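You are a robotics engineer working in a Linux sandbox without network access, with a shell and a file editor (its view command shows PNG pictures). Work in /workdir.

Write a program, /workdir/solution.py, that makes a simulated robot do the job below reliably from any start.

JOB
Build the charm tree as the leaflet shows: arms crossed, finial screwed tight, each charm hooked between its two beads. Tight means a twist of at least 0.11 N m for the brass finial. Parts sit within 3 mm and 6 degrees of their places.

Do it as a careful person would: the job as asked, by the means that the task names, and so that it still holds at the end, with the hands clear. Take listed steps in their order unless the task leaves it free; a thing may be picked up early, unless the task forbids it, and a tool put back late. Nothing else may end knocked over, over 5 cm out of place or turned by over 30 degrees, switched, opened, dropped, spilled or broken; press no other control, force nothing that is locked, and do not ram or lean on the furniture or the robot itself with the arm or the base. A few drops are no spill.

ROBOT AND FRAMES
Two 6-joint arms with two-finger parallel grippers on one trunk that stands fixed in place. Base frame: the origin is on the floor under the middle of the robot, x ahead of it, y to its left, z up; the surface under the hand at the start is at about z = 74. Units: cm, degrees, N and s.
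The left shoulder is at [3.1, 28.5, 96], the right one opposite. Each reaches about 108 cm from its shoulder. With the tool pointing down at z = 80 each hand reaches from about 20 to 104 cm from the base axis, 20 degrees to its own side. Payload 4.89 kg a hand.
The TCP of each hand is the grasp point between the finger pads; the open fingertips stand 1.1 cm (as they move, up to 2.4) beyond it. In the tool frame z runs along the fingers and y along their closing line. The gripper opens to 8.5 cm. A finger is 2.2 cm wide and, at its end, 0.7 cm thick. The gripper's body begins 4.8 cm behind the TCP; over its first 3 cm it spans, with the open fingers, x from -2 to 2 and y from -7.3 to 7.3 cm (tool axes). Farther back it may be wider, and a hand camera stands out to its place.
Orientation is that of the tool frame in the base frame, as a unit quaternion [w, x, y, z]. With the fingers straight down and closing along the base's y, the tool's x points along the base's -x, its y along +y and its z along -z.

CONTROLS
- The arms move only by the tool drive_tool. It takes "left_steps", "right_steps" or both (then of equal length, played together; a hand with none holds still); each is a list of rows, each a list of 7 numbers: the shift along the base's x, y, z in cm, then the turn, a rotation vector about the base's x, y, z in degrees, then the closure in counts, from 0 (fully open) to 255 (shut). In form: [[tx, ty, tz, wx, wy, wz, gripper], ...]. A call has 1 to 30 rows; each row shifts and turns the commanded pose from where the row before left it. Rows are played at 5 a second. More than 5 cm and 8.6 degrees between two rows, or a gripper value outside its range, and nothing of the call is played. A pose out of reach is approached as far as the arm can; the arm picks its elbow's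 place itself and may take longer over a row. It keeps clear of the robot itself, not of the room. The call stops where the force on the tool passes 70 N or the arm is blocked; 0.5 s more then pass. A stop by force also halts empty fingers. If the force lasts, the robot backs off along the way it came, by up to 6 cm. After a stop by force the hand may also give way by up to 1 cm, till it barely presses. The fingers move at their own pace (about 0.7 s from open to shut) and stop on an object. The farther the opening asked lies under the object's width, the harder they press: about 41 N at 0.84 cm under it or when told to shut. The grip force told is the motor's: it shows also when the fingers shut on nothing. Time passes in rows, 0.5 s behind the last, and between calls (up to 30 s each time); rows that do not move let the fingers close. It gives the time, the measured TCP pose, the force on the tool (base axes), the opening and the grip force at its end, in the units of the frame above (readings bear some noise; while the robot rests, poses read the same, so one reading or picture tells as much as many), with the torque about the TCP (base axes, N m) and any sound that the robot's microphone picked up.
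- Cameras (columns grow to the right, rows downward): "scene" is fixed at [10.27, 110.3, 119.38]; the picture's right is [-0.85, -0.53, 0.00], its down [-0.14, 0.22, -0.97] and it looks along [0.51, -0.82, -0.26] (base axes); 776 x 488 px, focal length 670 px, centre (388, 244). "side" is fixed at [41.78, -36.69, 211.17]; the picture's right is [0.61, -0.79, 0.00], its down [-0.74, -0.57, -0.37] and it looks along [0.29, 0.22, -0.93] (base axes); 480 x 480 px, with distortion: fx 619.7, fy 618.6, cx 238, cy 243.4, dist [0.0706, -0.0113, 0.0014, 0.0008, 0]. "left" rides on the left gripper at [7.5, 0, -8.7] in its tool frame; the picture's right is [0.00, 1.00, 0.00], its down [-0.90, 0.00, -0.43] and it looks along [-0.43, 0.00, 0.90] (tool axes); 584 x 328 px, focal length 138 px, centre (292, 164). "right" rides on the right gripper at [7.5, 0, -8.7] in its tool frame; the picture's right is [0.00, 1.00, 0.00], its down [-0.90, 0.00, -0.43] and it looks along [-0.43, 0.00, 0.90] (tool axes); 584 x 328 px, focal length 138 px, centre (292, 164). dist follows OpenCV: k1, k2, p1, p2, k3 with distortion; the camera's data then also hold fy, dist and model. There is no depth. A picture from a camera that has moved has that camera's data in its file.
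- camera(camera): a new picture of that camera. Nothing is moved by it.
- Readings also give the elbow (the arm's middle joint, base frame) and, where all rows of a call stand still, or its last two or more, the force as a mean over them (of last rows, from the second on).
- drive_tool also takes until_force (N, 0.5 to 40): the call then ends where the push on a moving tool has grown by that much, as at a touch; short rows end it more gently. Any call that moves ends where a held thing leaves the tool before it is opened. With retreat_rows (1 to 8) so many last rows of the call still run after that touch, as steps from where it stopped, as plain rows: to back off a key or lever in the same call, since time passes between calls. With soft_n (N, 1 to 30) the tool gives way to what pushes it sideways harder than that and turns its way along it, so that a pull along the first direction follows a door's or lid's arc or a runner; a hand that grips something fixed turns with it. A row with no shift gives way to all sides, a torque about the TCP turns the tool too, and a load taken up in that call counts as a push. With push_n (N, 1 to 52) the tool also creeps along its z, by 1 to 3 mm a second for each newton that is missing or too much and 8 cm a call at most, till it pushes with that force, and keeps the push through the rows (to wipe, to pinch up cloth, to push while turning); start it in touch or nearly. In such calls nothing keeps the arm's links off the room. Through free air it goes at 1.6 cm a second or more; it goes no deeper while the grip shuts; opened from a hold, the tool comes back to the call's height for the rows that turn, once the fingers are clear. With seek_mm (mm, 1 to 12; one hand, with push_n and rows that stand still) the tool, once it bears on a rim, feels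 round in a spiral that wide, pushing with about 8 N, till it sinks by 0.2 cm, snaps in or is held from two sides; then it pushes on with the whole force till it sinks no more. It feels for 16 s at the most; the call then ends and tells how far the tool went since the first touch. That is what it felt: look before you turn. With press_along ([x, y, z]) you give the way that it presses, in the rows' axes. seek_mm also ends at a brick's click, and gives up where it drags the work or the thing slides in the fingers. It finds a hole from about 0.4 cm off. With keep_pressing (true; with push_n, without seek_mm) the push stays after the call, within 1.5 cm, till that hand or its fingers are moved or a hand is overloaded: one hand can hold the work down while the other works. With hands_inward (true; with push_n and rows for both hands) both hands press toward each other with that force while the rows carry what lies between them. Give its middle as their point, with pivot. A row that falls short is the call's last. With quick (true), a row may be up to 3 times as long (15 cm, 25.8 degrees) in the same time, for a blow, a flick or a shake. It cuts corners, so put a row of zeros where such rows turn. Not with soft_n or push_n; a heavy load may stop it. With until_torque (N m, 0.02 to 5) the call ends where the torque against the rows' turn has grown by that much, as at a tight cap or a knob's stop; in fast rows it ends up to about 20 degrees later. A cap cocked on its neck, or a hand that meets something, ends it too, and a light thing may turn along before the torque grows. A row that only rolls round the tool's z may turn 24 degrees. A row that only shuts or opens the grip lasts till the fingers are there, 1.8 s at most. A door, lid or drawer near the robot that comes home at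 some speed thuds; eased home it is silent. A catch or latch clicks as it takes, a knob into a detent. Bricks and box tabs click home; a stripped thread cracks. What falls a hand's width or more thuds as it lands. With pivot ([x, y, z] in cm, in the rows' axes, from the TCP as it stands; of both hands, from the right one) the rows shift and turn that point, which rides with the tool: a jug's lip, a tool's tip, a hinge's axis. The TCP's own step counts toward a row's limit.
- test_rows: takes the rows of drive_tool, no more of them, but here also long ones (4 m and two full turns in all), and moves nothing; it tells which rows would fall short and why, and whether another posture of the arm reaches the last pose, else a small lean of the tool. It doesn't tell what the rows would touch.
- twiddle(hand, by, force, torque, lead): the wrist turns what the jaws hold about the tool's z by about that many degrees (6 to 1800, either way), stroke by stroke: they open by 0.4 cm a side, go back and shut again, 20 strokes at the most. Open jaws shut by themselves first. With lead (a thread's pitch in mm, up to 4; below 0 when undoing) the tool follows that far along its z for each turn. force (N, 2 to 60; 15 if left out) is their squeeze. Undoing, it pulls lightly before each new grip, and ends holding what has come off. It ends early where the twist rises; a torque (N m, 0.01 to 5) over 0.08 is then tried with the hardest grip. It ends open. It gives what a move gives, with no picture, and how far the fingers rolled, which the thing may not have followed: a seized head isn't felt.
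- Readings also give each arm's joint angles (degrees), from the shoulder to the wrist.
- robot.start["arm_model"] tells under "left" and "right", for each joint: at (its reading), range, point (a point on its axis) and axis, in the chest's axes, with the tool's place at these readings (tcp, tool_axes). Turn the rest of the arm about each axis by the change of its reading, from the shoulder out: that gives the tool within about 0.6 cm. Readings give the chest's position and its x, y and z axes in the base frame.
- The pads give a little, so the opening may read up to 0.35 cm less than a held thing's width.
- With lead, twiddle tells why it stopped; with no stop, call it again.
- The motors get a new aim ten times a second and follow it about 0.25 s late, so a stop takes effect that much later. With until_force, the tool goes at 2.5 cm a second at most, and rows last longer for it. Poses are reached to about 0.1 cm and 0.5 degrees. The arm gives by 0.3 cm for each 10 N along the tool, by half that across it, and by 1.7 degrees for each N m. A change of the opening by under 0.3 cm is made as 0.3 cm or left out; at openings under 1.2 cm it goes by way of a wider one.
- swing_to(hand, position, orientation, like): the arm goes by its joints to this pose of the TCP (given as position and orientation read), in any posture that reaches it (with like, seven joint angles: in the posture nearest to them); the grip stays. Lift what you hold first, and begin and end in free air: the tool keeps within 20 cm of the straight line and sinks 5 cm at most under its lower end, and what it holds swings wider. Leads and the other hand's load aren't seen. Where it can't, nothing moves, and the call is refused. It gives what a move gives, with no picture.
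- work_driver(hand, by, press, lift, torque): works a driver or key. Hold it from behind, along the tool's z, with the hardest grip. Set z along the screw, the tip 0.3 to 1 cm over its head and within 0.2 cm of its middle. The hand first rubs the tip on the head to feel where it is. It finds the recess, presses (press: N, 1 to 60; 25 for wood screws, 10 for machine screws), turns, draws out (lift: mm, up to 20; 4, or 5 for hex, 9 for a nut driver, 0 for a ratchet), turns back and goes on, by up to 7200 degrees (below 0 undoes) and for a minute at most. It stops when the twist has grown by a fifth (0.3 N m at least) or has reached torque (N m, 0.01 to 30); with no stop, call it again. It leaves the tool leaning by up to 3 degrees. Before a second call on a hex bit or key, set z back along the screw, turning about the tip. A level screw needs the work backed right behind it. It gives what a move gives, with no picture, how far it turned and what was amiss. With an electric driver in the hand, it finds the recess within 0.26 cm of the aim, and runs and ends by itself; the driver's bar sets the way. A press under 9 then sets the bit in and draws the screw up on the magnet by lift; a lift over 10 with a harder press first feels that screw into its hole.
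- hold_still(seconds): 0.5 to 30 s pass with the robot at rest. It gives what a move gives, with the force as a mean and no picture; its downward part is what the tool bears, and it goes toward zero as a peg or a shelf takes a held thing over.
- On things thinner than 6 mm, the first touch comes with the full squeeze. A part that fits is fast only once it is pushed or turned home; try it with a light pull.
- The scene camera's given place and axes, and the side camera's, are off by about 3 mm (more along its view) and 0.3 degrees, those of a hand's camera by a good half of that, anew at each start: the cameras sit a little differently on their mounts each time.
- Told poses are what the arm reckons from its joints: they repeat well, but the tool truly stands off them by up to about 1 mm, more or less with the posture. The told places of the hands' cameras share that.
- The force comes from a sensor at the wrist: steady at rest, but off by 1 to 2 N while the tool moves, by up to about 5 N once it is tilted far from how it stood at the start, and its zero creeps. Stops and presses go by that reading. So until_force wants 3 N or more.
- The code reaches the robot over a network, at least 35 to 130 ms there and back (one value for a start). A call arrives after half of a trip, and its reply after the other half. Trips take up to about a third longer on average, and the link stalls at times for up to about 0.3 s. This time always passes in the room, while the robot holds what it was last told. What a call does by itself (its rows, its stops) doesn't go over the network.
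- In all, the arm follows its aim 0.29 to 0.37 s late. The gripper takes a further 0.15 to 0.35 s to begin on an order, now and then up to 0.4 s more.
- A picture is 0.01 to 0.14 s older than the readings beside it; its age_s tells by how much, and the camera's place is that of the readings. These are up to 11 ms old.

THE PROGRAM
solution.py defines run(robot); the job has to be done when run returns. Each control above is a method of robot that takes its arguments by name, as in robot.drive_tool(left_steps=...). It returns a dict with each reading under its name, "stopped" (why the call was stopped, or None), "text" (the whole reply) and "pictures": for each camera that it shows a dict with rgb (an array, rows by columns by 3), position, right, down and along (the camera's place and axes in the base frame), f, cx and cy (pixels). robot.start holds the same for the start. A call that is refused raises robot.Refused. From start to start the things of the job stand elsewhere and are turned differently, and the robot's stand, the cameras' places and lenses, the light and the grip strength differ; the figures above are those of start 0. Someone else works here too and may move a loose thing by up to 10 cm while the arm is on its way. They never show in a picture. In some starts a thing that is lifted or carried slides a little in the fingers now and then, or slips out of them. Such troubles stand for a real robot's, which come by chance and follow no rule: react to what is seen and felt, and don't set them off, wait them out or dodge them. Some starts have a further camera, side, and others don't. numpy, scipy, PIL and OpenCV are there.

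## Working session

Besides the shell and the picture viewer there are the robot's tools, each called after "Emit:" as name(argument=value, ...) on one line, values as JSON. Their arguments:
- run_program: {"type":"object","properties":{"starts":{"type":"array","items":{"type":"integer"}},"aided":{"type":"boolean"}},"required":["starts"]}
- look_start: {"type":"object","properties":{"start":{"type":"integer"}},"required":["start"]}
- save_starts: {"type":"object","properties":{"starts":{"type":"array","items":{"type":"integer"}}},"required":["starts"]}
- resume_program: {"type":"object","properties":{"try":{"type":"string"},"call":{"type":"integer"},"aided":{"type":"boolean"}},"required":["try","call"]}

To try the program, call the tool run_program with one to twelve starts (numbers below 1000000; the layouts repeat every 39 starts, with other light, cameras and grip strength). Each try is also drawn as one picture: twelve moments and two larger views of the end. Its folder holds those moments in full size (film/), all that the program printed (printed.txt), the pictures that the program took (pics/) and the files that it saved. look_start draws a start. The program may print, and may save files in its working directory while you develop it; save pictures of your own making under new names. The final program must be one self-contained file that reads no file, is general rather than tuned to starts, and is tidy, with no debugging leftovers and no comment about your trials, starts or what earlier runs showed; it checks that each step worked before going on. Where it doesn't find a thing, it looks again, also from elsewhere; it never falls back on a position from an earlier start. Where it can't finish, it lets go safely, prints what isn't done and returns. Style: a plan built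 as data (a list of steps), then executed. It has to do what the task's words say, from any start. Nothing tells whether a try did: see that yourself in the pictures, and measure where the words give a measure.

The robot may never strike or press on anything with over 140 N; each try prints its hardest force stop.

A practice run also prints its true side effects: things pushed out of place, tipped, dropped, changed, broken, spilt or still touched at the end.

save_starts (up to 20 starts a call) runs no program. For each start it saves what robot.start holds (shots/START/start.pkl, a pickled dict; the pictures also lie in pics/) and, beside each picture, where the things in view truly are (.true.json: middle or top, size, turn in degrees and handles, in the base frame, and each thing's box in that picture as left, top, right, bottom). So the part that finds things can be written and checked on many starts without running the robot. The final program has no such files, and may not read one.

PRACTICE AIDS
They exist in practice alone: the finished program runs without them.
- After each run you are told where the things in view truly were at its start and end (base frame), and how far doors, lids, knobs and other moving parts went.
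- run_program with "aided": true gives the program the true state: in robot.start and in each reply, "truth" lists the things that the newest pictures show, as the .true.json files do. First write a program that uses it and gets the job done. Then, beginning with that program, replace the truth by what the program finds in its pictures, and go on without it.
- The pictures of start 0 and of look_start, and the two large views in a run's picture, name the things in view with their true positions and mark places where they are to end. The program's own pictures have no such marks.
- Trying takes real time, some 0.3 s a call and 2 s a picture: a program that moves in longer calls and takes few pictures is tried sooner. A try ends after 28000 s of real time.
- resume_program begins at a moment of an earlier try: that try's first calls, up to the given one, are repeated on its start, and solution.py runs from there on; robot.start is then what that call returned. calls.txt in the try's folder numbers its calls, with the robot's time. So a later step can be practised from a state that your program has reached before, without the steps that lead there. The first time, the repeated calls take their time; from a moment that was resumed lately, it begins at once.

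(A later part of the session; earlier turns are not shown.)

```bash
cd /workdir; cat src/c_arm.py src/d_bench.py
```

```text
# ---------------------------------------------------------------------------------------------------
# The robot's arms: joints, room, and paths
# ---------------------------------------------------------------------------------------------------

SHOULDER = np.array([6.0, 42.0, 96.0])
UPPER_ARM, FOREARM, SIDESTEP, WRIST, TOOL = 42.5, 39.2, 13.4, 10.0, 24.2
JOINT_LOW = np.array([-100, -80, 12, -55, 18, -168])
JOINT_HIGH = np.array([100, 105, 150, 262, 162, 168])
JOINT_TRAVEL = np.array([1.3, 1.2, 0.8, 0.5, 0.45, 0.2])
WIDE_BERTH, NARROW_BERTH = 2.5, 0.8
WIDE_OPEN, CAMERA = 8.52, (7.5, 0, -8.7)


def fingertip(width):
    """How far the fingertips stand beyond the TCP at an opening."""
    return np.sqrt(5.715 ** 2 - (width / 2 - 0.51) ** 2) - 3.26


def gripper_boxes(width):
    """The gripper's half toward the tool's y: rows of x, y and z ranges and the room each box needs."""
    tip, face = fingertip(width), width / 2
    return np.array([(-1.1, 1.1, face, face + 0.75, tip - 2.0, tip, 0.0),
                     (-1.35, 1.35, face, face + 1.3, tip - 3.6, tip - 2.0, 0.0),
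                     (-2.0, 2.0, face, face + 3.2, -4.85, tip - 3.6, 0.2),
                     (-2.0, 2.0, -1.0, min(face + 4.3, 7.3), -6.3, -4.85, 0.0),
                     (-2.0, 2.0, -1.0, 7.3, -10.0, -6.3, 0.3),
                     (-5.3, -3.0, -1.0, 2.0, -11.8, -8.0, 0.1),
                     (6.2, 9.9, -1.0, 1.5, -11.8, -8.0, 0.5),
                     (3.0, 7.0, -1.0, 0.7, -14.0, -10.0, 0.5)])


class Arm:
    """One arm. Its six joints are reckoned as the left arm's; the right arm is its mirror image."""

    def __init__(self, hand):
        self.mirror = np.diag([1.0, 1.0 if hand == 'left' else -1.0, 1.0, 1.0])

    def joints(self, poses, slack=0):
        """The joint angles for each tool pose; a row of NaN where it is out of reach."""
        poses = self.mirror @ np.reshape(poses, (-1, 4, 4)) @ self.mirror
        x, z = poses[:, :3, 0], poses[:, :3, 2]
        centre = poses[:, :3, 3] - TOOL * z - SHOULDER
        with np.errstate(invalid='ignore', divide='ignore'):
            swing = np.arctan2(centre[:, 1], centre[:, 0]) + np.arcsin(SIDESTEP / norm(centre[:, :2], axis=1))
            ahead, aside = self.plane(swing)
            bend = np.arccos(-(z * aside).sum(1))
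            link = np.cross(z, aside) / np.sin(bend)[:, None]
            pitch = np.arctan2((link * ahead).sum(1), link[:, 2])
            out, up = (centre * ahead).sum(1) - WRIST * np.sin(pitch), centre[:, 2] - WRIST * np.cos(pitch)
            elbow = np.arccos((out ** 2 + up ** 2 - UPPER_ARM ** 2 - FOREARM ** 2) / (2 * UPPER_ARM * FOREARM))
            lift = np.arctan2(out, up) - np.arctan2(FOREARM * np.sin(elbow), UPPER_ARM + FOREARM * np.cos(elbow))
            roll = np.arctan2((x * np.cross(z, link)).sum(1), -(x * link).sum(1))
            angles = np.degrees(np.c_[-swing, lift, elbow, lift + elbow - pitch + np.pi / 2, bend, roll])
            angles[:, 3] = (angles[:, 3] + 80) % 360 - 80
            angles[~((angles >= JOINT_LOW - slack) & (angles <= JOINT_HIGH + slack)).all(1)] = np.nan
        return angles

    @staticmethod
    def plane(swing):
        zero = np.zeros_like(swing)
        return np.c_[np.cos(swing), np.sin(swing), zero], np.c_[-np.sin(swing), np.cos(swing), zero]

    def shape(self, angles):
        """For each row of joint angles, the tool pose and balls that cover the links, shoulder first."""
        swing, lift, elbow, wrist, bend, roll = np.radians(np.reshape(angles, (-1, 6))).T
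        ahead, aside = self.plane(-swing)

        def way(pitch):
            return ahead * np.sin(pitch)[:, None] + np.outer(np.cos(pitch), (0, 0, 1))

        pitch = lift + elbow - wrist + np.pi / 2
        link = way(pitch)
        z = way(pitch + np.pi / 2) * np.sin(bend)[:, None] - aside * np.cos(bend)[:, None]
        x = np.cross(z, link) * np.sin(roll)[:, None] - link * np.cos(roll)[:, None]
        knee = SHOULDER + UPPER_ARM * way(lift)
        first = knee + FOREARM * way(lift + elbow)
        second = first - SIDESTEP * aside
        centre = second + WRIST * link
        poses = np.tile(np.eye(4), (len(z), 1, 1))
        poses[:, :3] = np.stack([x, np.cross(z, x), z, centre + TOOL * z], axis=2)
        links = [(SHOULDER - SIDESTEP * aside, knee - SIDESTEP * aside, 6.5, 6), (knee, first, 5.5, 8),
                 (first + 2 * aside, second, 5.0, 4), (second - 2 * link, centre + 2 * link, 5.0, 4),
                 (centre - 2 * z, centre + (TOOL - 12.5) * z, 4.2, 5)]
        balls = np.stack([np.c_[a + (b - a) * share, np.full(len(z), radius)]
                          for a, b, radius, count in links for share in np.linspace(0, 1, count)], axis=1)
        return self.mirror @ poses @ self.mirror, balls @ self.mirror

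    def balls(self, pose):
        """The whole arm with its gripper, as something for the other arm to keep clear of."""
        tool = np.array([(0, 0, -2, 7.0), (0, 0, -8, 8.5), (8, 0, -10, 4.5)])
        links = np.nan_to_num(self.shape(self.joints(pose, 12))[1][0])
        return np.vstack([links + (0, 0, 0, 2.0), np.c_[place(pose, tool[:, :3]), tool[:, 3]]])

    def room(self, angles, width, obstacles, edge, load=None):
        """The spare room at each row of joint angles; under 0, something would be touched.

        The table begins at x = edge. A load is given as balls in the tool's frame.
        """
        poses, links = self.shape(angles)
        boxes = gripper_boxes(width)
        low, high, need = boxes[:, 0:6:2], boxes[:, 1:6:2], boxes[:, 6]
        corners = np.array([list(product(b[0:2], (-b[3], b[3]), b[4:6])) for b in boxes])
        heights = np.einsum('nk,bck->nbc', poses[:, 2, :3], corners).min(2) + poses[:, 2, 3:] - TABLE
        spare = np.minimum((heights[:, 2:] - 1.0).min(1), 12 * heights[:, :2].min(1))
        beside = np.maximum(edge - links[..., 0], 0)
        spare = np.minimum(spare, (np.hypot(beside, np.maximum(links[..., 2] - TABLE, 0)) - links[..., 3]).min(1) - 1.5)
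        for k, (pose, link) in enumerate(zip(poses, links)):
            local = (np.vstack([obstacles, link[:14]])[:, :3] - pose[:3, 3]) @ pose[:3, :3]
            radii = np.r_[obstacles[:, 3], link[:14, 3] + 1.5]
            near = norm(local - (0, 0, -6), axis=1) < radii + 15
            if near.any():
                points = local[near, None]
                points[..., 1] = abs(points[..., 1])
                outside = norm(np.maximum(np.maximum(low - points, points - high), 0), axis=2)
                spare[k] = min(spare[k], (outside - radii[near, None] - need).min())
            spare[k] = min(spare[k], apart(link[6:], obstacles) - 1.0)
            if load is not None:
                carried = np.c_[place(pose, load[:, :3]), load[:, 3]]
                spare[k] = min(spare[k], apart(carried, obstacles), 1.0 + (carried[:, 2] - carried[:, 3]).min() - TABLE)
        return spare

    def waypoints(self, start, goal, ends, scattered):
        """Postures to go by: over and behind both ends, on a grid between them, and some scattered near them."""
        poses = [shift(z=up) @ pose @ shift(z=-back) for pose in (start, goal)
                 for up, back in product((0, 3, 6, 10, 14, 19, 25), (0, 5)) if up or back]
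        way = goal[:2, 3] - start[:2, 3]
        low, high = sorted((start[1, 3], goal[1, 3]))
        for x, y, z in product(range(50, 100, 8), np.arange(low - 16, high + 17, 8), range(90, 120, 8)):
            share = np.clip(((x, y) - start[:2, 3]) @ way / (way @ way + 1), 0, 1)
            poses.append(self.shape(ends[0] + share * (ends[1] - ends[0]))[0][0])
            poses[-1][:3, 3] = x, y, z
        steps = np.random.default_rng(0).normal(0, 1, (scattered, 6)) * (7, 7, 6, 10, 10, 15) + (0, 0, 2, 0, 0, 0)
        poses += [stepped(pose, step) for pose in (start, goal) for step in steps]
        angles = self.joints(poses)
        return angles[~np.isnan(angles[:, 0])]

    def route(self, start, goal, width, obstacles, edge, load=None, scattered=0):
        """A short, clear way from start to goal, as legs of tool poses; None if there is none.

        It keeps a wide berth where it can, and a load over the table. Legs are checked only once
        the shortest way leads through them.
        """
        ends = self.joints([start, goal], 12)
        if np.isnan(ends).any():
            return None
        at_ends = self.room(ends, width, obstacles, edge, load)

        def penalties(angles):
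            places = self.shape(angles)[0][:, :3, 3]
            far = cdist(places, [start[:3, 3], goal[:3, 3]])
            wanted = np.minimum((at_ends - 0.25 + 0.15 * far).min(1), WIDE_BERTH)
            needed = np.minimum((at_ends - 0.25 + 0.03 * far).min(1), NARROW_BERTH)
            spare = self.room(angles, width, obstacles, edge, load)
            overhang = np.maximum(edge + 6 - places[:, 0], 0) * (load is not None)
            return np.where(spare < needed, np.inf, 4 * np.maximum(wanted - spare, 0) + overhang)

        def leg(a, b):
            return np.linspace(stops[a], stops[b], int(lengths[a, b] / 1.2) + 2)

        stops = self.waypoints(start, goal, ends, scattered)
        stops = np.vstack([ends, stops[np.isfinite(penalties(stops))]])
        lengths = cdist(stops * JOINT_TRAVEL, stops * JOINT_TRAVEL)
        costs, checked, best, best_cost = lengths + 5, set(), None, np.inf
        for effort in range(1500):
            (_, least, *_), before = dijkstra(costs, indices=0, return_predecessors=True)
            if least + effort / 8 >= best_cost:
                break
            path = [1]
            while path[0]:
                path.insert(0, before[path[0]])
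            pairs = list(zip(path, path[1:]))
            for pair in set(pairs) - checked:
                costs[pair] += penalties(leg(*pair)).sum()
            checked.update(pairs)
            if sum(costs[pair] for pair in pairs) < best_cost:
                best, best_cost = pairs, sum(costs[pair] for pair in pairs)
        if best:
            return [self.shape(leg(*pair))[0] for pair in best]
        return None if scattered else self.route(start, goal, width, obstacles, edge, load, 200)


def apart(a, b):
    """The least distance between two sets of balls."""
    return (cdist(a[:, :3], b[:, :3]) - a[:, 3:] - b[:, 3]).min()


ARMS = {hand: Arm(hand) for hand in HANDS}


# ---------------------------------------------------------------------------------------------------
# The bench: what stands where, and the choice of grips and of the tree's site
# ---------------------------------------------------------------------------------------------------

Transfer = namedtuple('Transfer', 'cost hand thing grip goal')

BULKY = ('foot', 'mast block', 'charm block')
OPEN_TO_TAKE, OPEN_TO_LEAVE = 2.0, 1.2
BACK_OFF, LIFT = 6.0, 3.2


def strain(hand, poses, width, obstacles, edge, load=None):
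    """How awkward a short run of tool poses is: 0 when easy, infinite when it cannot be done."""
    angles = ARMS[hand].joints(poses)
    if np.isnan(angles).any() or abs(np.diff(angles, axis=0)).max(initial=0) > 45:
        return np.inf
    spare = ARMS[hand].room(angles, width, obstacles, edge, load).min()
    if spare < 0:
        return np.inf
    margin = np.minimum(angles - JOINT_LOW, JOINT_HIGH - angles).min(0)
    return 1.5 * max(0, 1 - spare) + np.maximum(0, 1 - margin / 18).sum()


def gripping(thing, grip):
    """The tool's pose to take a thing; one taken askew turns square as the fingers shut."""
    return thing.pose @ turn(z=grip.askew) @ grip.pose


def way_in(pose):
    return [pose @ shift(z=-back) for back in (BACK_OFF, BACK_OFF / 2, 0)]


def sinking(*heights):
    """A way down onto a goal, as shifts in the base frame."""
    return [shift(z=height) for height in heights]


def on_way(goal, offset):
    """A goal shifted by an offset, whose z is upward and whose x and y go with the goal's heading."""
    level = turn(z=heading(goal))
    return shift(*place(level, offset[:3, 3])) @ goal


SETTING = sinking(1.5, 0.6, 0)


class Bench:
    """The things seen on the table, the x of its near edge and the y of its ends."""

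    def __init__(self, things=(), edge=50.0, ends=(-90.0, 90.0)):
        self.things, self.edge, self.ends = list(things), edge, ends

    def all(self, kind):
        return [thing for thing in self.things if thing.kind == kind]

    def loose(self, kind):
        return [thing for thing in self.all(kind) if thing.seat is None]

    def tree(self):
        return [thing for thing in self.things if thing.seat is not None]

    def missing(self):
        """The kind of each thing that should be there and is not."""
        return [kind for kind, count in STOCK.items() for _ in range(count - len(self.all(kind)))]

    def balls(self, without=()):
        return np.vstack([thing.balls() for thing in self.things if thing not in without] + [(0, 0, 0, 0)])

    def taking(self, hand, thing, grip):
        """The strain of reaching for a thing and lifting it."""
        pose = gripping(thing, grip)
        return strain(hand, way_in(pose) + [shift(z=LIFT) @ pose], grip.width + OPEN_TO_TAKE, self.balls(), self.edge)

    def leaving(self, hand, thing, grip, goal, way):
        """The strain of bringing a thing along a way to a goal, letting go and backing off."""
        course = [on_way(goal, offset) for offset in way]
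        poses, others = [pose @ grip.pose for pose in course], self.balls([thing])
        cost = strain(hand, poses[:-1], grip.width, others, self.edge)
        if cost < np.inf:
            cost = max(cost, strain(hand, way_in(poses[-1]), grip.width + OPEN_TO_LEAVE,
                                    np.vstack([others, thing.balls(course[-1])]), self.edge))
            loose = self.balls([thing] + self.tree())
            if min(apart(thing.balls(pose), loose) for pose in course) < 0.4:
                return np.inf
        return cost

    def transfers(self, things, goals, way, rescue=False, held=None):
        """The ways to bring one of the things to one of the goals, given as (pose, cost); the easiest first.

        Each is judged by its joint travel first, and more closely only once it heads the queue.
        """
        queue, taking = [], {}
        for hand, thing in product([held.hand] if held else HANDS, things if goals else []):
            grips = [held.grip] if held else [*thing.model.grips, *(thing.rescues() if rescue else [])]
            arrivals = np.array([on_way(goal, way[0]) for goal, _ in goals])
            for grip in grips:
                start = ARMS[hand].joints(gripping(thing, grip), 12 if held else 0)
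                if not np.isnan(start).any():
                    ends = ARMS[hand].joints(arrivals @ grip.pose)
                    costs = (norm((ends - start) * JOINT_TRAVEL, axis=1) + 0.15 * abs(ends[:, 5])) / 100 + grip.cost
                    for k in np.flatnonzero(np.isfinite(costs)):
                        queue.append((costs[k] + goals[k][1], len(queue), bool(held), hand, thing, grip, goals[k][0]))
        heapq.heapify(queue)
        while queue:
            cost, number, stage, *choice = heapq.heappop(queue)
            key = choice[0], choice[1], id(choice[2])
            if stage == 2:
                yield Transfer(cost, *choice)
                continue
            if stage == 0 and key not in taking:
                taking[key] = self.taking(*choice[:3])
            cost += self.leaving(*choice, way) if stage else taking[key]
            if cost < np.inf:
                heapq.heappush(queue, (cost, number, stage + 1, *choice))

    def free_spots(self, radius, without, liking, count, keep_off=np.zeros((0, 4))):
        """Up to count well-spread (cost, x, y) with room for a disc, the best liked first."""
        others = np.vstack([self.balls(without), keep_off])
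        spots, chosen = [], []
        for x, y in product(np.arange(self.edge + radius + 2, self.edge + 33, 1.5), np.arange(-48, 48, 1.5)):
            room = (norm(others[:, :2] - (x, y), axis=1) - others[:, 3]).min() - radius
            if room > 1.0:
                spots.append((liking(x, y) + 2 * max(0, 1 - room / 5), x, y))
        for cost, x, y in sorted(spots):
            if len(chosen) < count and all(np.hypot(x - u, y - v) > 4 for _, u, v in chosen):
                chosen.append((cost, x, y))
        return chosen

    def in_the_way(self, site):
        """The small loose parts that stand on a site for the tree, or too close to it."""
        return [thing for thing in self.loose('spacer') + self.loose('finial') if gap(thing.pose, site) < 10.5]

    def neighbours(self, thing):
        """The loose parts that may keep the fingers from a thing, the nearest first."""
        gaps = {each: apart(each.balls(), thing.balls()) for each in self.things
                if each is not thing and each.seat is None and each.kind not in BULKY}
        return sorted((each for each in gaps if gaps[each] < 4), key=gaps.get)

    def resting_places(self, thing, site):
        """Goals on the bare table for a part, to either side of the tree's site.

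        As a last resort, one that has fallen is only moved to open ground, and stays the way up that it is.
        """
        stands = [(stand, 0.3 * rank) for rank, stand in enumerate(thing.model.stands)]
        if lean(thing.pose) > 30:
            attitude = shift(*-thing.middle()) @ thing.pose
            balls = thing.balls(attitude)
            stands.append((shift(z=(balls[:, 3] - balls[:, 2]).max()) @ attitude, 8))
        keep_off = np.array([(*site[:3, 3], 13.0)])
        others, goals = np.vstack([self.balls([thing]), keep_off]), []
        spots = [spot for side in (-22, 22) for spot in self.free_spots(
            4, [thing], lambda x, y: np.hypot(max(x - 68, 0), 0.5 * (y - side)) / 10, 4, keep_off)]
        for (cost, x, y), yaw, (stand, penalty) in product(set(spots), range(0, 360, 30), stands):
            goal = shift(x, y, TABLE) @ turn(z=yaw) @ stand
            balls = thing.balls(goal)
            if apart(balls, others) > 1.5 and balls[:, 0].min() > self.edge + 2:
                goals.append((goal, cost + penalty))
        return goals

    def stopovers(self, thing, site, goals, way):
        """The few resting places that a part can be brought to, and taken from again to one of the goals."""
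        good, tried = [], []
        for transfer in self.transfers([thing], self.resting_places(thing, site), SETTING, rescue=True):
            if len(good) == 6 or len(tried) == 60:
                break
            if not any(transfer.goal is goal for goal, _ in tried):
                tried.append((transfer.goal, 0))
                rested = Thing(thing.kind, transfer.goal)
                rested.settle(np.inf)
                bench = Bench([rested if each is thing else each for each in self.things], self.edge)
                good += [(transfer.goal, onward.cost) for onward in islice(bench.transfers([rested], goals, way), 1)]
        return good or tried[:6]

    def rehearse(self, steps, site, limit):
        """What all the steps would cost with the tree at a site; infinite from the limit on."""
        bench = Bench([Thing(thing.kind, thing.pose) for thing in self.things], self.edge, self.ends)
        moves = [([thing], bench.resting_places(thing, site), SETTING, None) for thing in bench.in_the_way(site)]
        total = 2.0 * len(moves)
        moves += [(step.kind, goals_for(step, site), step.way, step.seat) for step in steps if step.kind]
        for things, goals, way, seat in moves:
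            best = next(bench.transfers(things if seat is None else bench.loose(things), goals, way), None)
            total += best.cost if best else 30
            if total >= limit:
                return np.inf
            if best:
                best.thing.pose, best.thing.seat = best.goal, seat
        return total

    def choose_site(self, steps):
        """Where, and how turned, the foot should stand so that every step is within easy reach."""
        foot = self.all('foot')[0]

        def liking(x, y):
            here = shift(x, y, TABLE)
            return np.hypot(max(x - 66, 0), 0.7 * y) / 4 + 2 * len(self.in_the_way(here)) + gap(here, foot.pose) / 30

        best, best_cost = None, 150
        small = self.loose('spacer') + self.loose('finial')
        for rank, (_, x, y) in enumerate(self.free_spots(7.2, [foot] + small, liking, 14)):
            for yaw in (45, 135, 0, 90) if rank < 4 or best_cost > 45 else ():
                site = shift(x, y, TABLE) @ turn(z=yaw)
                crowding = 3 * max(0, 1 - apart(foot.balls(site), self.balls([foot] + self.in_the_way(site))) / 5)
                cost = crowding + self.rehearse(steps, site, best_cost - crowding)
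                if cost < best_cost:
                    best, best_cost = site, cost
        return best

    def close_lookouts(self, thing, count=3):
        """Hands and poses from which to see a thing from close by and from sides well apart."""
        point, others = thing.middle(), self.balls([thing])
        obstacles = np.vstack([others, thing.balls() + (0, 0, 0, 1.5), (*point, 6.5 if 'charm' in thing.kind else 3.5)])
        options, chosen = [], []
        for hand, yaw, tilt, back in product(HANDS, range(0, 360, 24), (-25, 0, 25, 50, 70), (6, 10, 15, 21)):
            pose = shift(*point) @ turn(z=yaw) @ turn(y=-tilt) @ DOWN @ shift(z=-back)
            sight = place(pose, CAMERA) - point
            sight /= norm(sight)
            cost = strain(hand, [pose], WIDE_OPEN, obstacles, self.edge) + back / 5
            if cost < np.inf:
                hidden = apart(chain(point + 3 * sight, point + 14 * sight, 0.8), others) < 0
                options.append((cost + 4 * hidden + 4 * max(0, 0.55 - sight[2]), hand, pose, sight))
        while options and len(chosen) < count:
            chosen.append(min(options, key=lambda option: option[0] + sum(
                0.5 * (option[1] != hand) + max(0, 55 - angle(option[3], sight)) / 8 for _, hand, _, sight in chosen)))
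        return [(hand, pose) for _, hand, pose, _ in chosen]


def goals_for(step, site):
    """The poses, with their costs, in which a step's part may sit on a tree at a site."""
    if step.kind.endswith('charm'):
        return [(site @ step.seat, 0), (site @ step.seat @ turn(z=180), 0.7)]
    return [(site @ step.seat @ turn(z=yaw), 0) for yaw in MODELS[step.kind].turns]
```

```bash
cd /workdir; cat src/g_robot.py src/y_plan.py src/z_rec.py
```

```text
# ---------------------------------------------------------------------------------------------------
# Moving and looking
# ---------------------------------------------------------------------------------------------------

Hold = namedtuple('Hold', 'hand thing grip seen')

WIDTH_PER_COUNT, SHUT = 0.0335, 255
TOUCH, BUMP = 4.0, 8.0
PARKED = {'left': shift(52, 44, 113) @ DOWN, 'right': shift(52, -44, 113) @ DOWN}
LOOKOUTS = [('right', 71, -24, 110, 0), ('right', 91, -16, 108, 15), ('left', 71, 32, 110, 0),
            ('left', 93, 34, 108, 20), ('left', 91, 12, 108, 20), ('left', 72, 6, 110, 0)]
FURTHER_LOOKOUTS = [('left', 82, 20, 108, 5), ('left', 84, 52, 108, 5), ('left', 63, 18, 108, -10),
                    ('right', 78, -6, 109, 5), ('right', 84, -42, 108, 5), ('right', 63, -12, 108, -10)]


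class Hands:
    """The robot's two hands and their cameras, with the bench that they must keep clear of."""

    def __init__(self, robot):
        self.robot, self.readings = robot, dict(robot.start)
        self.closure = dict.fromkeys(HANDS, 0)
        self.bench, self.held, self.lenses = Bench(), None, {}

    def tool(self, hand):
        w, x, y, z = self.readings[hand + '_orientation']
        pose = shift(*self.readings[hand + '_position'])
        pose[:3, :3] = Rotation.from_quat([x, y, z, w]).as_matrix()
        return pose

    def width(self, hand):
        return self.readings[hand + '_grip_width']

    def holds(self, hand):
        return self.held is not None and self.held.hand == hand

    def note(self, reply):
        """Keep a reply's readings; gives why the call was stopped, if it was."""
        self.readings.update(reply)
        if self.held:
            self.held.thing.pose = self.tool(self.held.hand) @ inv(self.held.grip.pose)
        return reply['stopped']

    def play(self, hand, poses, pause=1, **guard):
        """Drive a hand from where it truly stands through poses; gives why it stopped early, if it did."""
        poses = [self.tool(hand), *poses]
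        steps = [step_between(a, b) for a, b in zip(poses, poses[1:])] + [np.zeros(6)] * pause
        rows = [[*map(float, step), self.closure[hand]] for step in steps]
        for first in range(0, len(rows), 30):
            stopped = self.note(self.robot.drive_tool(**{hand + '_steps': rows[first:first + 30]}, **guard))
            if stopped and self.held and 'left the tool' in stopped:
                raise Setback(f'the {self.held.thing.kind} has slipped out')
            if stopped:
                return stopped
        return None

    def slide(self, hand, pose, stride=1.5, **guard):
        """A short straight move."""
        return self.play(hand, line(self.tool(hand), pose, stride), **guard)

    def open(self, hand, width=WIDE_OPEN):
        if self.holds(hand):
            self.held = None
        closure = int(np.clip((WIDE_OPEN - width) / WIDTH_PER_COUNT, 0, SHUT))
        if closure != self.closure[hand]:
            self.closure[hand] = closure
            self.play(hand, [], pause=4)

    def shut(self, hand):
        self.closure[hand] = SHUT
        self.play(hand, [], pause=5)

    def guarded(self, hand, pose):
        """A short straight move in which nothing should be met."""
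        if self.slide(hand, pose, 0.5, until_force=BUMP):
            raise Setback(f'the {hand} hand met something')

    def way(self, hand, start, goal, beside, hold=None):
        """A clear way for a hand, empty or with a hold, while the other hand stands at beside."""
        obstacles = np.vstack([self.bench.balls([hold.thing] if hold else []), ARMS[other(hand)].balls(beside)])
        if hold:
            load = hold.thing.balls(inv(hold.grip.pose))
            return ARMS[hand].route(start, goal, hold.grip.width, obstacles, self.bench.edge, load)
        return ARMS[hand].route(start, goal, self.width(hand), obstacles, self.bench.edge)

    def travel_to(self, hand, goal):
        """Bring a hand to a pose by a clear way, with a halt at each corner so that none is cut."""
        legs = self.way(hand, self.tool(hand), goal, self.tool(other(hand)), self.held if self.holds(hand) else None)
        if legs is None:
            raise Setback(f'the {hand} hand has no clear way')
        poses = [self.tool(hand)]
        for leg in legs:
            for pose, following in zip(leg, leg[1:]):
                step = step_between(poses[-1], following)
                if norm(step[:3]) > 3.6 or norm(step[3:]) > 8.0:
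                    poses += line(poses[-1], pose, 4.5, 8.4)
            if gap(poses[-1], leg[-1]) > 0.01 or leg is legs[-1]:
                poses += line(poses[-1], leg[-1], 4.5, 8.4) + [leg[-1]]
        stopped = self.play(hand, poses[1:], pause=0)
        if stopped or gap(self.tool(hand), goal) > 1.0:
            raise Setback(f'the {hand} hand did not arrive ({stopped or "out of reach"})')

    def park(self, hand):
        if gap(self.tool(hand), PARKED[hand]) > 2:
            self.travel_to(hand, PARKED[hand])

    def go(self, hand, goal):
        self.park(other(hand))
        self.travel_to(hand, goal)

    def look(self, hand):
        picture = self.robot.camera(camera=hand)['pictures'][hand]
        view = View(picture, self.tool(hand), self.width(hand))
        return view.correct(*self.lenses[hand]) if hand in self.lenses else view

    def look_around(self, lookouts):
        """Views from (hand, x, y, z, tilt) with open fingers; the first ones also calibrate the cameras."""
        views = {hand: [] for hand in HANDS}
        for hand, x, y, z, tilt in lookouts:
            self.go(hand, shift(x, y, z) @ turn(y=-tilt) @ DOWN)
            self.open(hand)
            views[hand].append(self.look(hand))
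        for hand in set(HANDS) - set(self.lenses):
            white = table_white(views[hand])
            offset = mount_offset([view.correct(white, np.zeros(3)) for view in views[hand]])
            self.lenses[hand] = white, offset
            for view in views[hand]:
                view.correct(1, offset)
        return views['left'] + views['right']


# ---------------------------------------------------------------------------------------------------
# The plan, in the leaflet's order. A step has an action, the kind of part, the step whose part carries
# it, its seat in the tree's frame, the way to that seat, and the places (up, aside) from the start of
# that way at which the hand stops to look.
# ---------------------------------------------------------------------------------------------------

Step = namedtuple('Step', 'name action kind on seat way looks', defaults=(None,) * 5)

LOWER, UPPER = shift(z=16.1), shift(z=21.5) @ turn(z=90)
HOOKING = [shift(-4, 0, 2.4), shift(-0.7, 0, 2.4), shift(-0.25, 0, 1.95), shift(0, 0, 1.4), shift(0, 0, 0.1)]
BESIDE, ABOVE = [(0, 3.5)], [(3, 0), (0, 0)]


def hanging(name, colour, arm, along):
    """The step that hangs a charm so far along an arm."""
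    hub, facing = {'lower arm': (LOWER, 90), 'upper arm': (UPPER, -90)}[arm]
    return Step(name, Job.hang, colour + ' charm', arm, hub @ shift(along, 0, 0.33) @ turn(z=facing), HOOKING, [(0, 0)])


PLAN = [
    Step('foot', Job.stand_foot, 'foot', None, np.eye(4), SETTING),
    Step('mast', Job.put_on, 'mast', 'foot', shift(z=1.7), sinking(3.2, 1.9, 0), ABOVE),
    Step('lower arm', Job.put_on, 'arm', 'mast', LOWER, sinking(9.0, 6.65, 1.0), BESIDE),
    Step('spacer', Job.put_on, 'spacer', 'mast', shift(z=17.5), sinking(7.6, 5.25, 0), BESIDE),
    Step('upper arm', Job.put_on, 'arm', 'mast', UPPER, sinking(3.6, 1.25, 0), BESIDE),
    Step('finial', Job.put_on, 'finial', 'mast', shift(z=23.5), sinking(1.6, 0.5, 0), BESIDE),
    Step('finial tight', Job.screw_down, on='finial', seat=shift(z=22.9)),
    hanging('first yellow charm', 'yellow', 'lower arm', GAPS[0]),
    hanging('second yellow charm', 'yellow', 'lower arm', -GAPS[0]),
    hanging('first red charm', 'red', 'lower arm', GAPS[1]),
    hanging('second red charm', 'red', 'lower arm', -GAPS[1]),
    hanging('first green charm', 'green', 'upper arm', GAPS[0]),
    hanging('second green charm', 'green', 'upper arm', -GAPS[0]),
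    hanging('first blue charm', 'blue', 'upper arm', GAPS[1]),
    hanging('second blue charm', 'blue', 'upper arm', -GAPS[1]),
    Step('inspection', Job.inspect, on='foot'),
]


def run(robot):
    job = Job(robot, PLAN)
    job.carry_out()
    undone = [step.name for step in job.undone()]
    print('Not done: ' + ', '.join(undone) if undone else 'The charm tree is built.')


import pickle as _pk, sys as _sys, time as _time, traceback as _tb
_n=[0]; _log=open('log.txt','w'); _calls=[0]; _t0=_time.time()
_KINDS={'round black foot':'foot','red mast':'mast','beaded arm':'arm','red spacer':'spacer','brass finial':'finial','mast block':'mast block','charm block':'charm block','yellow pouch charm':'yellow charm','red ball charm':'red charm','green pouch charm':'green charm','blue ball charm':'blue charm'}
_MID={'foot':1.8,'mast':11.15,'arm':.7,'spacer':2,'finial':1.7,'mast block':1.3,'charm block':1.5}
def _L(self,*a):
    print('%6.1f c%03d'%(self.readings['time'],_calls[0]),*a,file=_log,flush=True)
def _r(a,n=2): return '('+' '.join(('%.'+str(n)+'f')%x for x in a)+')'
def _err(self,thing):
    ts=[t for t in (getattr(self,'truth',None) or []) if _KINDS.get(t['name'])==thing.kind]
    if not ts: return thing.kind+' no truth'
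    mid=place(thing.pose,(0,0,_MID.get(thing.kind,-4.52)))
    t=min(ts,key=lambda t:norm(mid-t['centre']))
    sym={'foot':90,'mast':90,'arm':180}.get(thing.kind,360)
    return '%s err %s yaw %.1f lean %.1f/%s'%(thing.kind,_r(mid-t['centre']),0 if thing.kind in('spacer','finial') else (heading(thing.pose)-t['yaw']+sym/2)%sym-sym/2,lean(thing.pose),t.get('tilt',0))
def _look(self, hand):
    r=self.robot.camera(camera=hand); picture=r['pictures'][hand]
    f=_sys._getframe(1); tag=f.f_code.co_name+'-'+f.f_back.f_code.co_name
    _n[0]+=1
    st=[(t.kind,t.pose,t.seat) for t in self.bench.things]
    held=None if not self.held else (self.held.hand,self.bench.things.index(self.held.thing),self.held.grip.pose,self.held.grip.width,self.held.seen)
    _pk.dump(dict(picture=picture,tool=self.tool(hand),width=self.width(hand),hand=hand,truth=r.get('truth'),tag=tag,things=st,held=held,edge=self.bench.edge,lenses=self.lenses,time=self.readings['time'],
        site=self.site,results={k:self.bench.things.index(t) for k,t in self.results.items() if t in self.bench.things}),open(f'v{_n[0]:03d}.pkl','wb'))
    self.truth=r.get('truth')
    _L(self,'look v%03d'%_n[0],hand,tag,_r(self.tool(hand)[:3,3],1),'tilt %.0f'%(180-lean(self.tool(hand))))
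    view = View(picture, self.tool(hand), self.width(hand))
    return view.correct(*self.lenses[hand]) if hand in self.lenses else view
Hands.look=_look
def _wrap(cls,name,after=None,before=None):
    old=getattr(cls,name)
    def new(self,*a,**k):
        b=before(self,*a,**k) if before else None
        try: r=old(self,*a,**k)
        except Setback as e:
            _L(self,'SETBACK in',name,e); raise
        if after: after(self,b,r,*a,**k)
        return r
    setattr(cls,name,new)
def _note(self,b,r,reply):
    h=self.held.hand if self.held else None
    if r or 'sound' in reply.get('text','').lower() or 'heard' in reply.get('text','').lower():
        _L(self,'  stop:',(r or '').replace('the force on the tool changed by as much as was asked','FORCE').split('; the commanded')[0][:170],'|',[(k,v) for k,v in reply.items() if 'sound' in k or 'heard' in k], (_r(self.readings[h+'_wrist_force'],1),_r(self.held.thing.pose[:3,3]),self.width(h)) if h else '')
_wrap(Hands,'note',_note)
_wrap(Job,'locate',lambda self,b,r,group,view,spread,**k:_L(self,'  locate',len(group),'moved',_r(group[0].pose[:3,3]-b[:3,3]),_err(self,group[0]),'match %.2f'%(match(group[:1],[view],self.bench.things) or -1)),lambda self,group,*a,**k:group[0].pose)
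_wrap(Job,'gauge_grip',lambda self,b,r,view,*a:_L(self,'  gauge',_r(self.held.thing.middle()-b[0]),'turn %.1f'%step_between(inv(b[2]),inv(self.held.grip.pose))[4],'before',b[1],'after',_err(self,self.held.thing)),lambda self,view,*a:(self.held.thing.middle(),_err(self,self.held.thing),self.held.grip.pose))
for _nm in('sink','hook'): _wrap(Job,_nm,lambda self,b,r,goal,way:_L(self,'  fitted',r,_r(self.held.thing.pose[:3,3]-goal[:3,3]),'F',_r(self.readings[self.held.hand+'_wrist_force'],1)))
_wrap(Job,'take',lambda self,b,r,*a:_L(self,'  took',self.held.thing.kind,self.held.hand,self.width(self.held.hand),'F',_r(self.readings[self.held.hand+'_wrist_force'],1)))
_wrap(Job,'survey',lambda self,b,r:_L(self,'survey',len(self.bench.things),'things; tree',len(self.bench.tree()),self.bench.missing(),[t.kind for t in self.bench.things if lean(t.pose)>20]))
_wrap(Job,'study',lambda self,b,r,thing,things:_L(self,'  study',r,'seat' if thing.seat is not None else 'loose',_r(b,1),_r(thing.middle(),1),_err(self,thing),'match %.2f'%_last[0]),lambda self,thing,things:thing.middle())
_last=[0]; _fawu=find_any_way_up
def find_any_way_up(*a):
    _last[0]=_fawu(*a); return _last[0]
_wrap(Hands,'travel_to'); _wrap(Hands,'guarded'); _wrap(Job,'feel_grip'); _wrap(Job,'unload'); _wrap(Job,'aim')
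_wrap(Job,'set_down',lambda self,b,r,goals:_L(self,'  set down'))
_wrap(Job,'choose',lambda self,b,r,things,*a,**k:_L(self,'  choose',[t.kind for t in things],k,None if r is None else '%s cost %.1f lean %.0f tilt %.0f'%(r.hand,r.cost,lean(r.thing.pose),180-lean(r.grip.pose)),'%.1fs'%(_time.time()-b)),lambda self,*a,**k:_time.time())
_wrap(Job,'seen_in_hand',lambda self,b,r,view,guess,*a:_L(self,'  seen',_r(step_between(shift(z=-1.4)@guess,shift(z=-1.4)@r[1])),'match %.2f'%r[0],_err(self,self.held.thing)))
def _step(step):
    def act(self,s):
        _L(self,'== STEP',s.name,'real %.0f'%(_time.time()-_t0))
        try: step.action(self,s)
        except Setback as e:
            _L(self,'!! FAILED',s.name,e); raise
    return step._replace(action=act)
PLAN=[_step(s) for s in PLAN]
class _Robot:
    def __init__(s,r): s.r=r
    def __getattr__(s,k):
        v=getattr(s.r,k)
        if k in('drive_tool','twiddle','camera','hold_still','swing_to','test_rows'):
            def f(*a,**kw):
                _calls[0]+=1; r=v(*a,**kw)
                if k=='twiddle': print('   twiddle',kw,r['time'],r['stopped'],r[kw['hand']+'_position'],r['text'][-150:].replace('\n',' '),file=_log,flush=True)
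                return r
            return f
        return v
_run=run
def run(robot):
    _run(_Robot(robot)); print('real %.0f'%(_time.time()-_t0),file=_log,flush=True)
```

```bash
cd /workdir; cat src/h_job.py
```

```text
# ---------------------------------------------------------------------------------------------------
# Keeping track of the things on the table
# ---------------------------------------------------------------------------------------------------

class Watch(Hands):
    """The hands as observers. handled is the part last reached for, whose pose a setback puts in doubt."""

    def __init__(self, robot):
        super().__init__(robot)
        self.handled = None

    def survey(self):
        """Look over the whole table, and then from close by at each part that is not plainly where it was."""
        views, former = self.look_around(LOOKOUTS), self.bench.things
        fresh = Bench((), *table_span(views))
        tree = [thing for thing in self.bench.tree() if thing is not self.handled]
        fresh.things = still_built(tree, views, fresh) if tree else []
        take_stock(views, fresh)
        if fresh.missing():
            views += self.look_around(FURTHER_LOOKOUTS)
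            take_stock(views, fresh)
        sure, unsure = Bench((), fresh.edge, fresh.ends), []
        for thing in fresh.things:
            same = [old for old in former if old.kind == thing.kind and norm(old.middle() - thing.middle()) < 0.7
                    and old is not self.handled and old not in sure.things]
            if same or thing.kind in BULKY or not former:
                sure.things.append(same[0] if same else thing)
            else:
                unsure.append(thing)
        unsure = [old for old in former if old not in sure.things and old.kind in sure.missing()] + unsure
        self.bench = Bench(sure.things + unsure, sure.edge, sure.ends)
        for thing in unsure:
            if thing.kind in sure.missing() and (thing.kind.endswith('block') or self.study(thing, sure.things)):
                sure.things.append(thing)
            else:
                self.bench.things.remove(thing)
        for kind in sure.missing():
            self.seek(kind, views)

    def seek(self, kind, views):
        """Look from close by at the few places where a missing part, maybe fallen, seems to show."""
        tried = []
        for _, thing in suspects(kind, MODELS[kind].rests, views, self.bench):
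            if len(tried) < 4 and all(norm(thing.middle() - middle) > 2.0 for middle in tried):
                tried.append(thing.middle())
                if self.study(thing, self.bench.things):
                    self.bench.things.append(thing)
                    return

    def study(self, thing, things):
        """Look at a part from several sides and set its pose right; gives whether it is there at all."""
        views, expected, middle = [], thing.pose, thing.middle()
        for hand, pose in self.bench.close_lookouts(thing):
            with suppress(Setback):
                self.go(hand, pose)
                self.open(hand)
                views.append(self.look(hand))
        if len(views) < 2 or find_any_way_up(thing, views, things) < 0.2 + LEAST_MATCH[thing.kind] / 2:
            return False
        if thing.seat is not None and norm((thing.middle() - middle) / (0.7, 0.7, 1.4)) < 1:
            thing.pose = expected
        else:
            thing.seat = None
            thing.settle(0.35)
        return True

    def locate(self, group, view, spread, **how):
        """Set right, from close by, the poses of things that should be about where they were seen."""
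        before = [thing.pose for thing in group]
        fit(group, [view], self.bench.things, spread, **how)
        if gap(group[0].pose, before[0]) > 1.2 or not agrees(group[0], [view], self.bench.things):
            for thing, pose in zip(group, before):
                thing.pose = pose
            raise Setback(f'the {group[0].kind} is not where it should be')

    def locate_loose(self, thing, view):
        turning = 2 if thing.kind == 'arm' or lean(thing.pose) > 45 else 0
        self.locate([thing], view, (0.4, 0.4, 0, 0, 0, turning), frame=shift(*thing.middle()))

    def locate_tree(self, part, view, focus):
        """See where the tree stands, most exactly one part of it near a point."""
        tree = [part] + [thing for thing in self.bench.tree() if thing is not part]
        self.locate(tree, view, AS_A_TREE, frame=shift(*focus), focus=focus)
        if part.kind == 'arm':
            self.locate([part], view, (0.2, 0.2, 0.05, 0, 0.7, 1.5), frame=part.pose @ shift(z=0.7), focus=focus,
                        reaches=(3, 1.5))

    def seen_in_hand(self, view, guess, slips=(0,)):
        """How well the held part shows, and its pose in the tool's frame, if it slid down by about one of slips.

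        It keeps to the guess unless the view speaks clearly against it.
        """
        thing, things = self.held.thing, self.bench.things
        upright = shift(*place(view.tool, (0, 0, 1.4))) @ turn(z=heading(view.tool @ turn(z=90)) - 90)
        spread = (0.05, 0.03, 0.4, 0.3, 0.3 if thing.kind in ('spacer', 'finial') else 1.5, 0.3)
        known, thing.pose = thing.pose, view.tool @ guess
        tried = [(1.2 * (match([thing], [view], things) or 0), guess)] if self.held.seen is not None else []
        for slip in slips:
            thing.pose = shift(z=-slip) @ view.tool @ guess
            fit([thing], [view], things, spread, upright, thing.pose[:3, 3], (4, 2, 1.5))
            tried.append(((0.9 if slip else 1) * (match([thing], [view], things) or 0), inv(view.tool) @ thing.pose))
        thing.pose = known
        return max(tried, key=lambda option: option[0])

    def has_grip(self):
        return abs(self.width(self.held.hand) - self.held.grip.width) < 0.4

    def feel_grip(self):
        if not self.has_grip():
            raise Setback(f'the {self.held.thing.kind} is not rightly in the fingers')

    def regrip(self, change):
        """Allow for a change, in the tool's frame, of the held part's pose."""
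        hand, thing, grip, seen = self.held
        self.held = Hold(hand, thing, grip._replace(pose=grip.pose @ inv(change)), seen)
        thing.pose = self.tool(hand) @ inv(self.held.grip.pose)

    def gauge_grip(self, view):
        """See whether the held part has slid in the fingers since it was last seen there, and allow for it."""
        self.feel_grip()
        _, thing, _, earlier = self.held
        agreement, seen = self.seen_in_hand(view, earlier, np.arange(0, thing.model.slack, 0.5))
        if agreement < LEAST_MATCH[thing.kind] / 2:
            raise Setback(f'the {thing.kind} has turned in the fingers')
        self.held = self.held._replace(seen=seen)
        self.regrip(seen @ inv(earlier))


# ---------------------------------------------------------------------------------------------------
# The job: taking a part, bringing it to its place, and checking it there
# ---------------------------------------------------------------------------------------------------

NUDGES = sorted(((0.16 * (i + k % 2 / 2), 0.14 * k) for i in range(-4, 4) for k in range(-2, 3)),
                key=lambda nudge: np.hypot(nudge[0], 1.5 * nudge[1]))[:27]
TIGHT, PITCH = 0.2, 1.0
TRIES = 6


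class Job(Watch):
    """The actions that a plan's steps can name; each raises Setback where it does not work out.

    results holds, for each step that is done, the part that it built in.
    """

    def __init__(self, robot, plan):
        super().__init__(robot)
        self.plan, self.site, self.results = plan, None, {}

    def frame(self, name):
        """The tree's frame, as given by the part that the step of this name built in."""
        part = self.results[name]
        return part.pose @ inv(part.seat)

    def tool_for(self, pose):
        """The tool's pose that gives the held part a pose."""
        return pose @ self.held.grip.pose

    def choose(self, things, goals, way, rescue=False):
        """The easiest transfer that also has a clear way through the air, or None."""
        for transfer in islice(self.bench.transfers(things, goals, way, rescue, self.held), 8):
            _, hand, thing, grip, goal = transfer
            start = self.tool(hand) if self.held else shift(z=LIFT) @ gripping(thing, grip)
            if self.way(hand, start, on_way(goal, way[0]) @ grip.pose, PARKED[other(hand)], Hold(hand, thing, grip, None)):
                return transfer
        return None

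    def aim(self, goals, way):
        """The one of the goals that the held part is best brought to."""
        transfer = self.choose([self.held.thing], goals, way)
        if transfer is None:
            raise Setback(f'the {self.held.thing.kind} cannot be brought to its place as it is held')
        return transfer.goal

    def take(self, transfer):
        """Grip a part and lift it clear, farther if it slides on the way up."""
        _, hand, thing, grip, _ = transfer
        self.handled = thing
        self.open(hand, grip.width + OPEN_TO_TAKE)
        self.go(hand, way_in(gripping(thing, grip))[0])
        self.locate_loose(thing, self.look(hand))
        above, _, pose = way_in(gripping(thing, grip))
        self.slide(hand, above @ shift(z=0.5))
        self.guarded(hand, pose)
        before = thing.pose
        self.locate_loose(thing, self.look(hand))
        if gap(thing.pose, before) > 0.5:
            raise Setback(f'the {thing.kind} has moved')
        self.shut(hand)
        x, _, z = place(inv(pose), self.tool(hand)[:3, 3])
        self.held = Hold(hand, thing, Grip(grip.pose @ shift(x, 0, z), grip.width), None)
        self.feel_grip()
        self.held = self.held._replace(seen=self.seen_in_hand(self.look(hand), inv(self.held.grip.pose))[1])
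        height = thing.middle()[2] + LIFT
        for _ in range(3):
            if thing.middle()[2] < height - 0.3:
                self.slide(hand, shift(z=height - thing.middle()[2]) @ self.tool(hand), 0.6)
                self.gauge_grip(self.look(hand))

    def let_go(self, pose):
        """Open a little, which leaves the part in a pose, and draw the hand back."""
        hand, thing, grip, _ = self.held
        self.open(hand, max(self.width(hand), grip.width) + OPEN_TO_LEAVE)
        thing.pose = pose
        self.guarded(hand, way_in(self.tool(hand))[0])

    def set_down(self, goals):
        """Bring the held part to one of some goals on the bare table, and see that it rests there."""
        hand, thing, *_ = self.held
        goal = self.aim(goals, SETTING)
        self.go(hand, self.tool_for(SETTING[0] @ goal))
        self.gauge_grip(self.look(hand))
        self.slide(hand, self.tool_for(SETTING[1] @ goal), 0.4, until_force=BUMP)
        self.slide(hand, self.tool_for(shift(z=-0.25) @ goal), 0.12, until_force=TOUCH)
        self.feel_grip()
        if thing.pose[2, 3] > goal[2, 3] + 0.7:
            self.slide(hand, shift(z=1.5) @ self.tool(hand), 0.5)
            raise Setback(f'there is something under the {thing.kind}')
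        self.let_go(thing.pose)
        thing.settle(np.inf)
        self.locate_loose(thing, self.look(hand))

    def move(self, thing, goals):
        """Move a part to one of some goals on the bare table; gives whether there is a way to."""
        transfer = self.choose([thing], goals, SETTING, rescue=True)
        if transfer:
            self.take(transfer)
            self.set_down(goals)
        return transfer is not None

    def fetch(self, kind, goals, way):
        """Take a part so that it can be brought to one of the goals, by way of open ground if need be.

        One that has fallen over comes first; if it is hemmed in, its neighbours are set aside.
        """
        for _ in range(5):
            things = [thing for thing in self.bench.loose(kind) if lean(thing.pose) > 10] or self.bench.loose(kind)
            transfer = self.choose(things, goals, way)
            if transfer:
                return self.take(transfer)
            if not (any(self.move(thing, self.bench.stopovers(thing, self.site, goals, way)) for thing in things)
                    or any(self.move(each, self.bench.resting_places(each, self.site))
                           for thing in things for each in self.bench.neighbours(thing))):
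                break
        raise Setback(f'no {kind} is seen that can be brought to its place')

    def touch_down(self, goal, way, nudge, height):
        """Lower the held part from a height beside a goal, slowly where it may touch; gives the height reached."""
        hand, thing, *_ = self.held
        _, mouth, end = (offset[2, 3] for offset in way)
        aside = self.tool_for(goal)[:3, 1]
        x, y, _ = nudge @ np.array([np.cross(aside, (0, 0, 1)), aside])
        self.slide(hand, shift(z=max(goal[2, 3] + height - thing.pose[2, 3], 0)) @ self.tool(hand), 0.3, pause=0)
        self.slide(hand, self.tool_for(shift(x, y, height) @ goal), 0.4)
        poses = []
        while height > end - 0.35:
            height -= 0.35 if end + 0.9 < height < mouth - 0.5 else 0.12
            poses.append(self.tool_for(shift(x, y, height) @ goal))
        self.play(hand, poses, until_force=TOUCH)
        self.feel_grip()
        return thing.pose[2, 3] - goal[2, 3]

    def sink(self, goal, way):
        """Lower the held part along a way of heights; gives whether it got down.

        Where it stands on a rim, it is lifted and tried a little to one side. Where the way from the rim
        down is too short to be judged by eye, the rim's height is felt first.
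        """
        hand = self.held.hand
        clear, mouth, end = (offset[2, 3] for offset in way)
        height = clear - 0.5
        if mouth - end < 1:
            error = self.touch_down(goal, way, (0, 0.55), height) - mouth
            self.regrip(shift(*(-error * self.tool(hand)[2, :3])))
            height = mouth + 0.4
        for nudge in NUDGES:
            reached = self.touch_down(goal, way, nudge, height)
            if reached > end + 0.8 and abs(reached - mouth) > 0.35:
                with suppress(Setback):
                    self.gauge_grip(self.look(hand))
                reached = self.held.thing.pose[2, 3] - goal[2, 3]
            if reached < end + min(0.8, 0.6 * (mouth - end)):
                return True
            height = reached + 0.45
        self.slide(hand, shift(z=clear - reached) @ self.tool(hand), 0.5)
        return False

    def hook(self, goal, way):
        """Lead the held charm's hook over the rod and down onto it; gives whether it got there."""
        hand, thing, *_ = self.held
        corners = [self.tool_for(goal @ offset) for offset in way]
        for stretch, stride in ((corners[1:2], 0.4), (corners[2:], 0.18)):
            poses = [pose for a, b in zip([self.tool(hand)] + stretch, stretch) for pose in line(a, b, stride)]
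            if self.play(hand, poses, until_force=TOUCH):
                break
        self.feel_grip()
        if gap(thing.pose, goal) < 0.65:
            return True
        reached = np.argmin([gap(self.tool(hand), corner) for corner in corners[:-1]])
        for corner in corners[reached::-1]:
            self.slide(hand, corner, 0.3)
        return False

    def build_in(self, step, fitting):
        """Take a step's part, see it and the tree from close by, fit it on, and see that it stays."""
        self.fetch(step.kind, goals_for(step, self.frame(step.on)), step.way)
        hand, thing, *_ = self.held
        seat = inv(self.frame(step.on)) @ self.aim(goals_for(step, self.frame(step.on)), step.way)
        for _ in range(2):
            for up, aside in step.looks:
                goal = self.frame(step.on) @ seat
                self.go(hand, self.tool_for(shift(z=up) @ goal @ step.way[0]) @ shift(y=aside))
                view = self.look(hand)
                self.gauge_grip(view)
                self.locate_tree(self.results[step.on], view, (goal @ step.way[1])[:3, 3])
            goal = self.frame(step.on) @ seat
            self.slide(hand, self.tool_for(goal @ step.way[0]), 0.7)
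            self.results[step.name], thing.seat = thing, seat
            if fitting(goal, step.way):
                break
            thing.seat = None
        else:
            raise Setback(f'the {thing.kind} does not go on')
        self.let_go(goal)
        self.locate([thing], self.look(hand), (0.2, 0.2, 0.2, 0, 0, 0), reaches=(3, 1.5))
        thing.pose = goal

    def stand_foot(self, step):
        """Stand the foot, square to the fingers, where the tree can be reached from all sides."""
        if not self.bench.all('foot'):
            raise Setback('the foot is not seen')
        self.site = self.bench.choose_site(self.plan)
        if self.site is None:
            raise Setback('there is no room for the tree')
        for thing in self.bench.in_the_way(self.site):
            if not self.move(thing, self.bench.resting_places(thing, self.site)):
                raise Setback(f'the {thing.kind} is in the way')
        self.fetch('foot', goals_for(step, self.site), step.way)
        foot = self.held.thing
        self.set_down(goals_for(step, self.site))
        self.results[step.name], foot.seat = foot, turn(z=90 * round(heading(inv(self.site) @ foot.pose) / 90))

    def put_on(self, step):
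        self.build_in(step, self.sink)

    def hang(self, step):
        self.build_in(step, self.hook)

    def screw_down(self, step):
        """Take the finial from straight above and turn it until the wrist feels it tight, twice over."""
        finial = self.handled = self.results[step.on]

        def effort(option):
            hand, pose, width = option[0], finial.pose @ option[1].pose, option[1].width + OPEN_TO_TAKE
            cost = strain(hand, way_in(pose), width, self.bench.balls(), self.bench.edge)
            return cost + np.nan_to_num(abs(ARMS[hand].joints(pose)[0, 5])) / 90 + gap(self.tool(hand), pose) / 50

        hand, grip = min(product(HANDS, grips_to(0.35, 2.95, AROUND, [0])), key=effort)
        self.open(hand, grip.width + OPEN_TO_TAKE)
        self.go(hand, way_in(finial.pose @ grip.pose)[0])
        self.locate_tree(finial, self.look(hand), finial.pose[:3, 3])
        above, _, pose = way_in(shift(*finial.pose[:3, 3]) @ turn(z=heading(finial.pose)) @ grip.pose)
        self.slide(hand, above @ shift(z=0.5))
        self.guarded(hand, pose)
        stops = 0
        for _ in range(7):
            reply = self.robot.twiddle(hand=hand, by=60 if stops else 720, force=15, torque=TIGHT, lead=PITCH)
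            stops = stops + 1 if 'torque asked for' in (self.note(reply) or '') else 0
            if stops == 2:
                break
        self.guarded(hand, way_in(self.tool(hand))[0])
        if stops < 2:
            raise Setback('the finial does not come tight')
        finial.pose, finial.seat = self.frame(step.on) @ step.seat, step.seat
        self.locate_tree(finial, self.look(hand), finial.pose[:3, 3])
        self.results[step.name] = finial

    def inspect(self, step):
        """Look over the finished tree."""
        self.review()
        if self.undone() == [step]:
            self.results[step.name] = self.results[step.on]

    def review(self):
        """Survey the table; a step whose part is not seen in its place is no longer done."""
        self.survey()
        self.results = {name: part for name, part in self.results.items() if part in self.bench.tree()}
        if 'foot' in self.results:
            self.site = self.frame('foot')

    def undone(self):
        return [step for step in self.plan if self.results.get(step.name) not in self.bench.tree()]

    def unload(self):
        """Empty the hands and draw them back. What is held goes onto open ground, or else straight down."""
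        if self.held:
            self.play(self.held.hand, [], pause=3)
        if self.held and self.held.thing.seat is None and self.has_grip():
            with suppress(Setback):
                self.set_down(self.bench.resting_places(self.held.thing, self.site))
        if self.held:
            hand, thing, *_ = self.held
            if thing.seat is not None:
                step = next(step for step in self.plan if self.results.get(step.name) is thing)
                self.let_go(self.frame(step.on) @ thing.seat)
            elif self.width(hand) > 0.3:
                height = (thing.balls()[:, 2] - thing.balls()[:, 3]).min() - TABLE
                self.slide(hand, shift(z=-max(height, 0)) @ self.tool(hand), 0.4, until_force=TOUCH)
                self.let_go(thing.pose)
            else:
                self.bench.things.remove(thing)
                self.let_go(thing.pose)
        for hand in HANDS:
            if gap(self.tool(hand), PARKED[hand]) > 2:
                self.slide(hand, self.tool(hand) @ shift(z=-3), 0.5, until_force=BUMP)

    def carry_out(self):
        """Do the steps in their order, each anew after a setback, and end with both hands empty and clear."""
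        mishaps, tries, upset = (Setback, self.robot.Refused), Counter(), True
        while upset or self.undone():
            name = 'looking round' if upset else self.undone()[0].name
            tries[name] += 1
            if tries[name] > TRIES:
                break
            try:
                if upset:
                    self.unload()
                    self.review()
                    tries[name], upset = 0, False
                else:
                    self.handled = None
                    self.undone()[0].action(self, self.undone()[0])
            except mishaps as mishap:
                print(f'{name}: {mishap}')
                upset = True
        with suppress(*mishaps):
            self.unload()
        for hand in HANDS:
            with suppress(*mishaps):
                self.park(hand)
```

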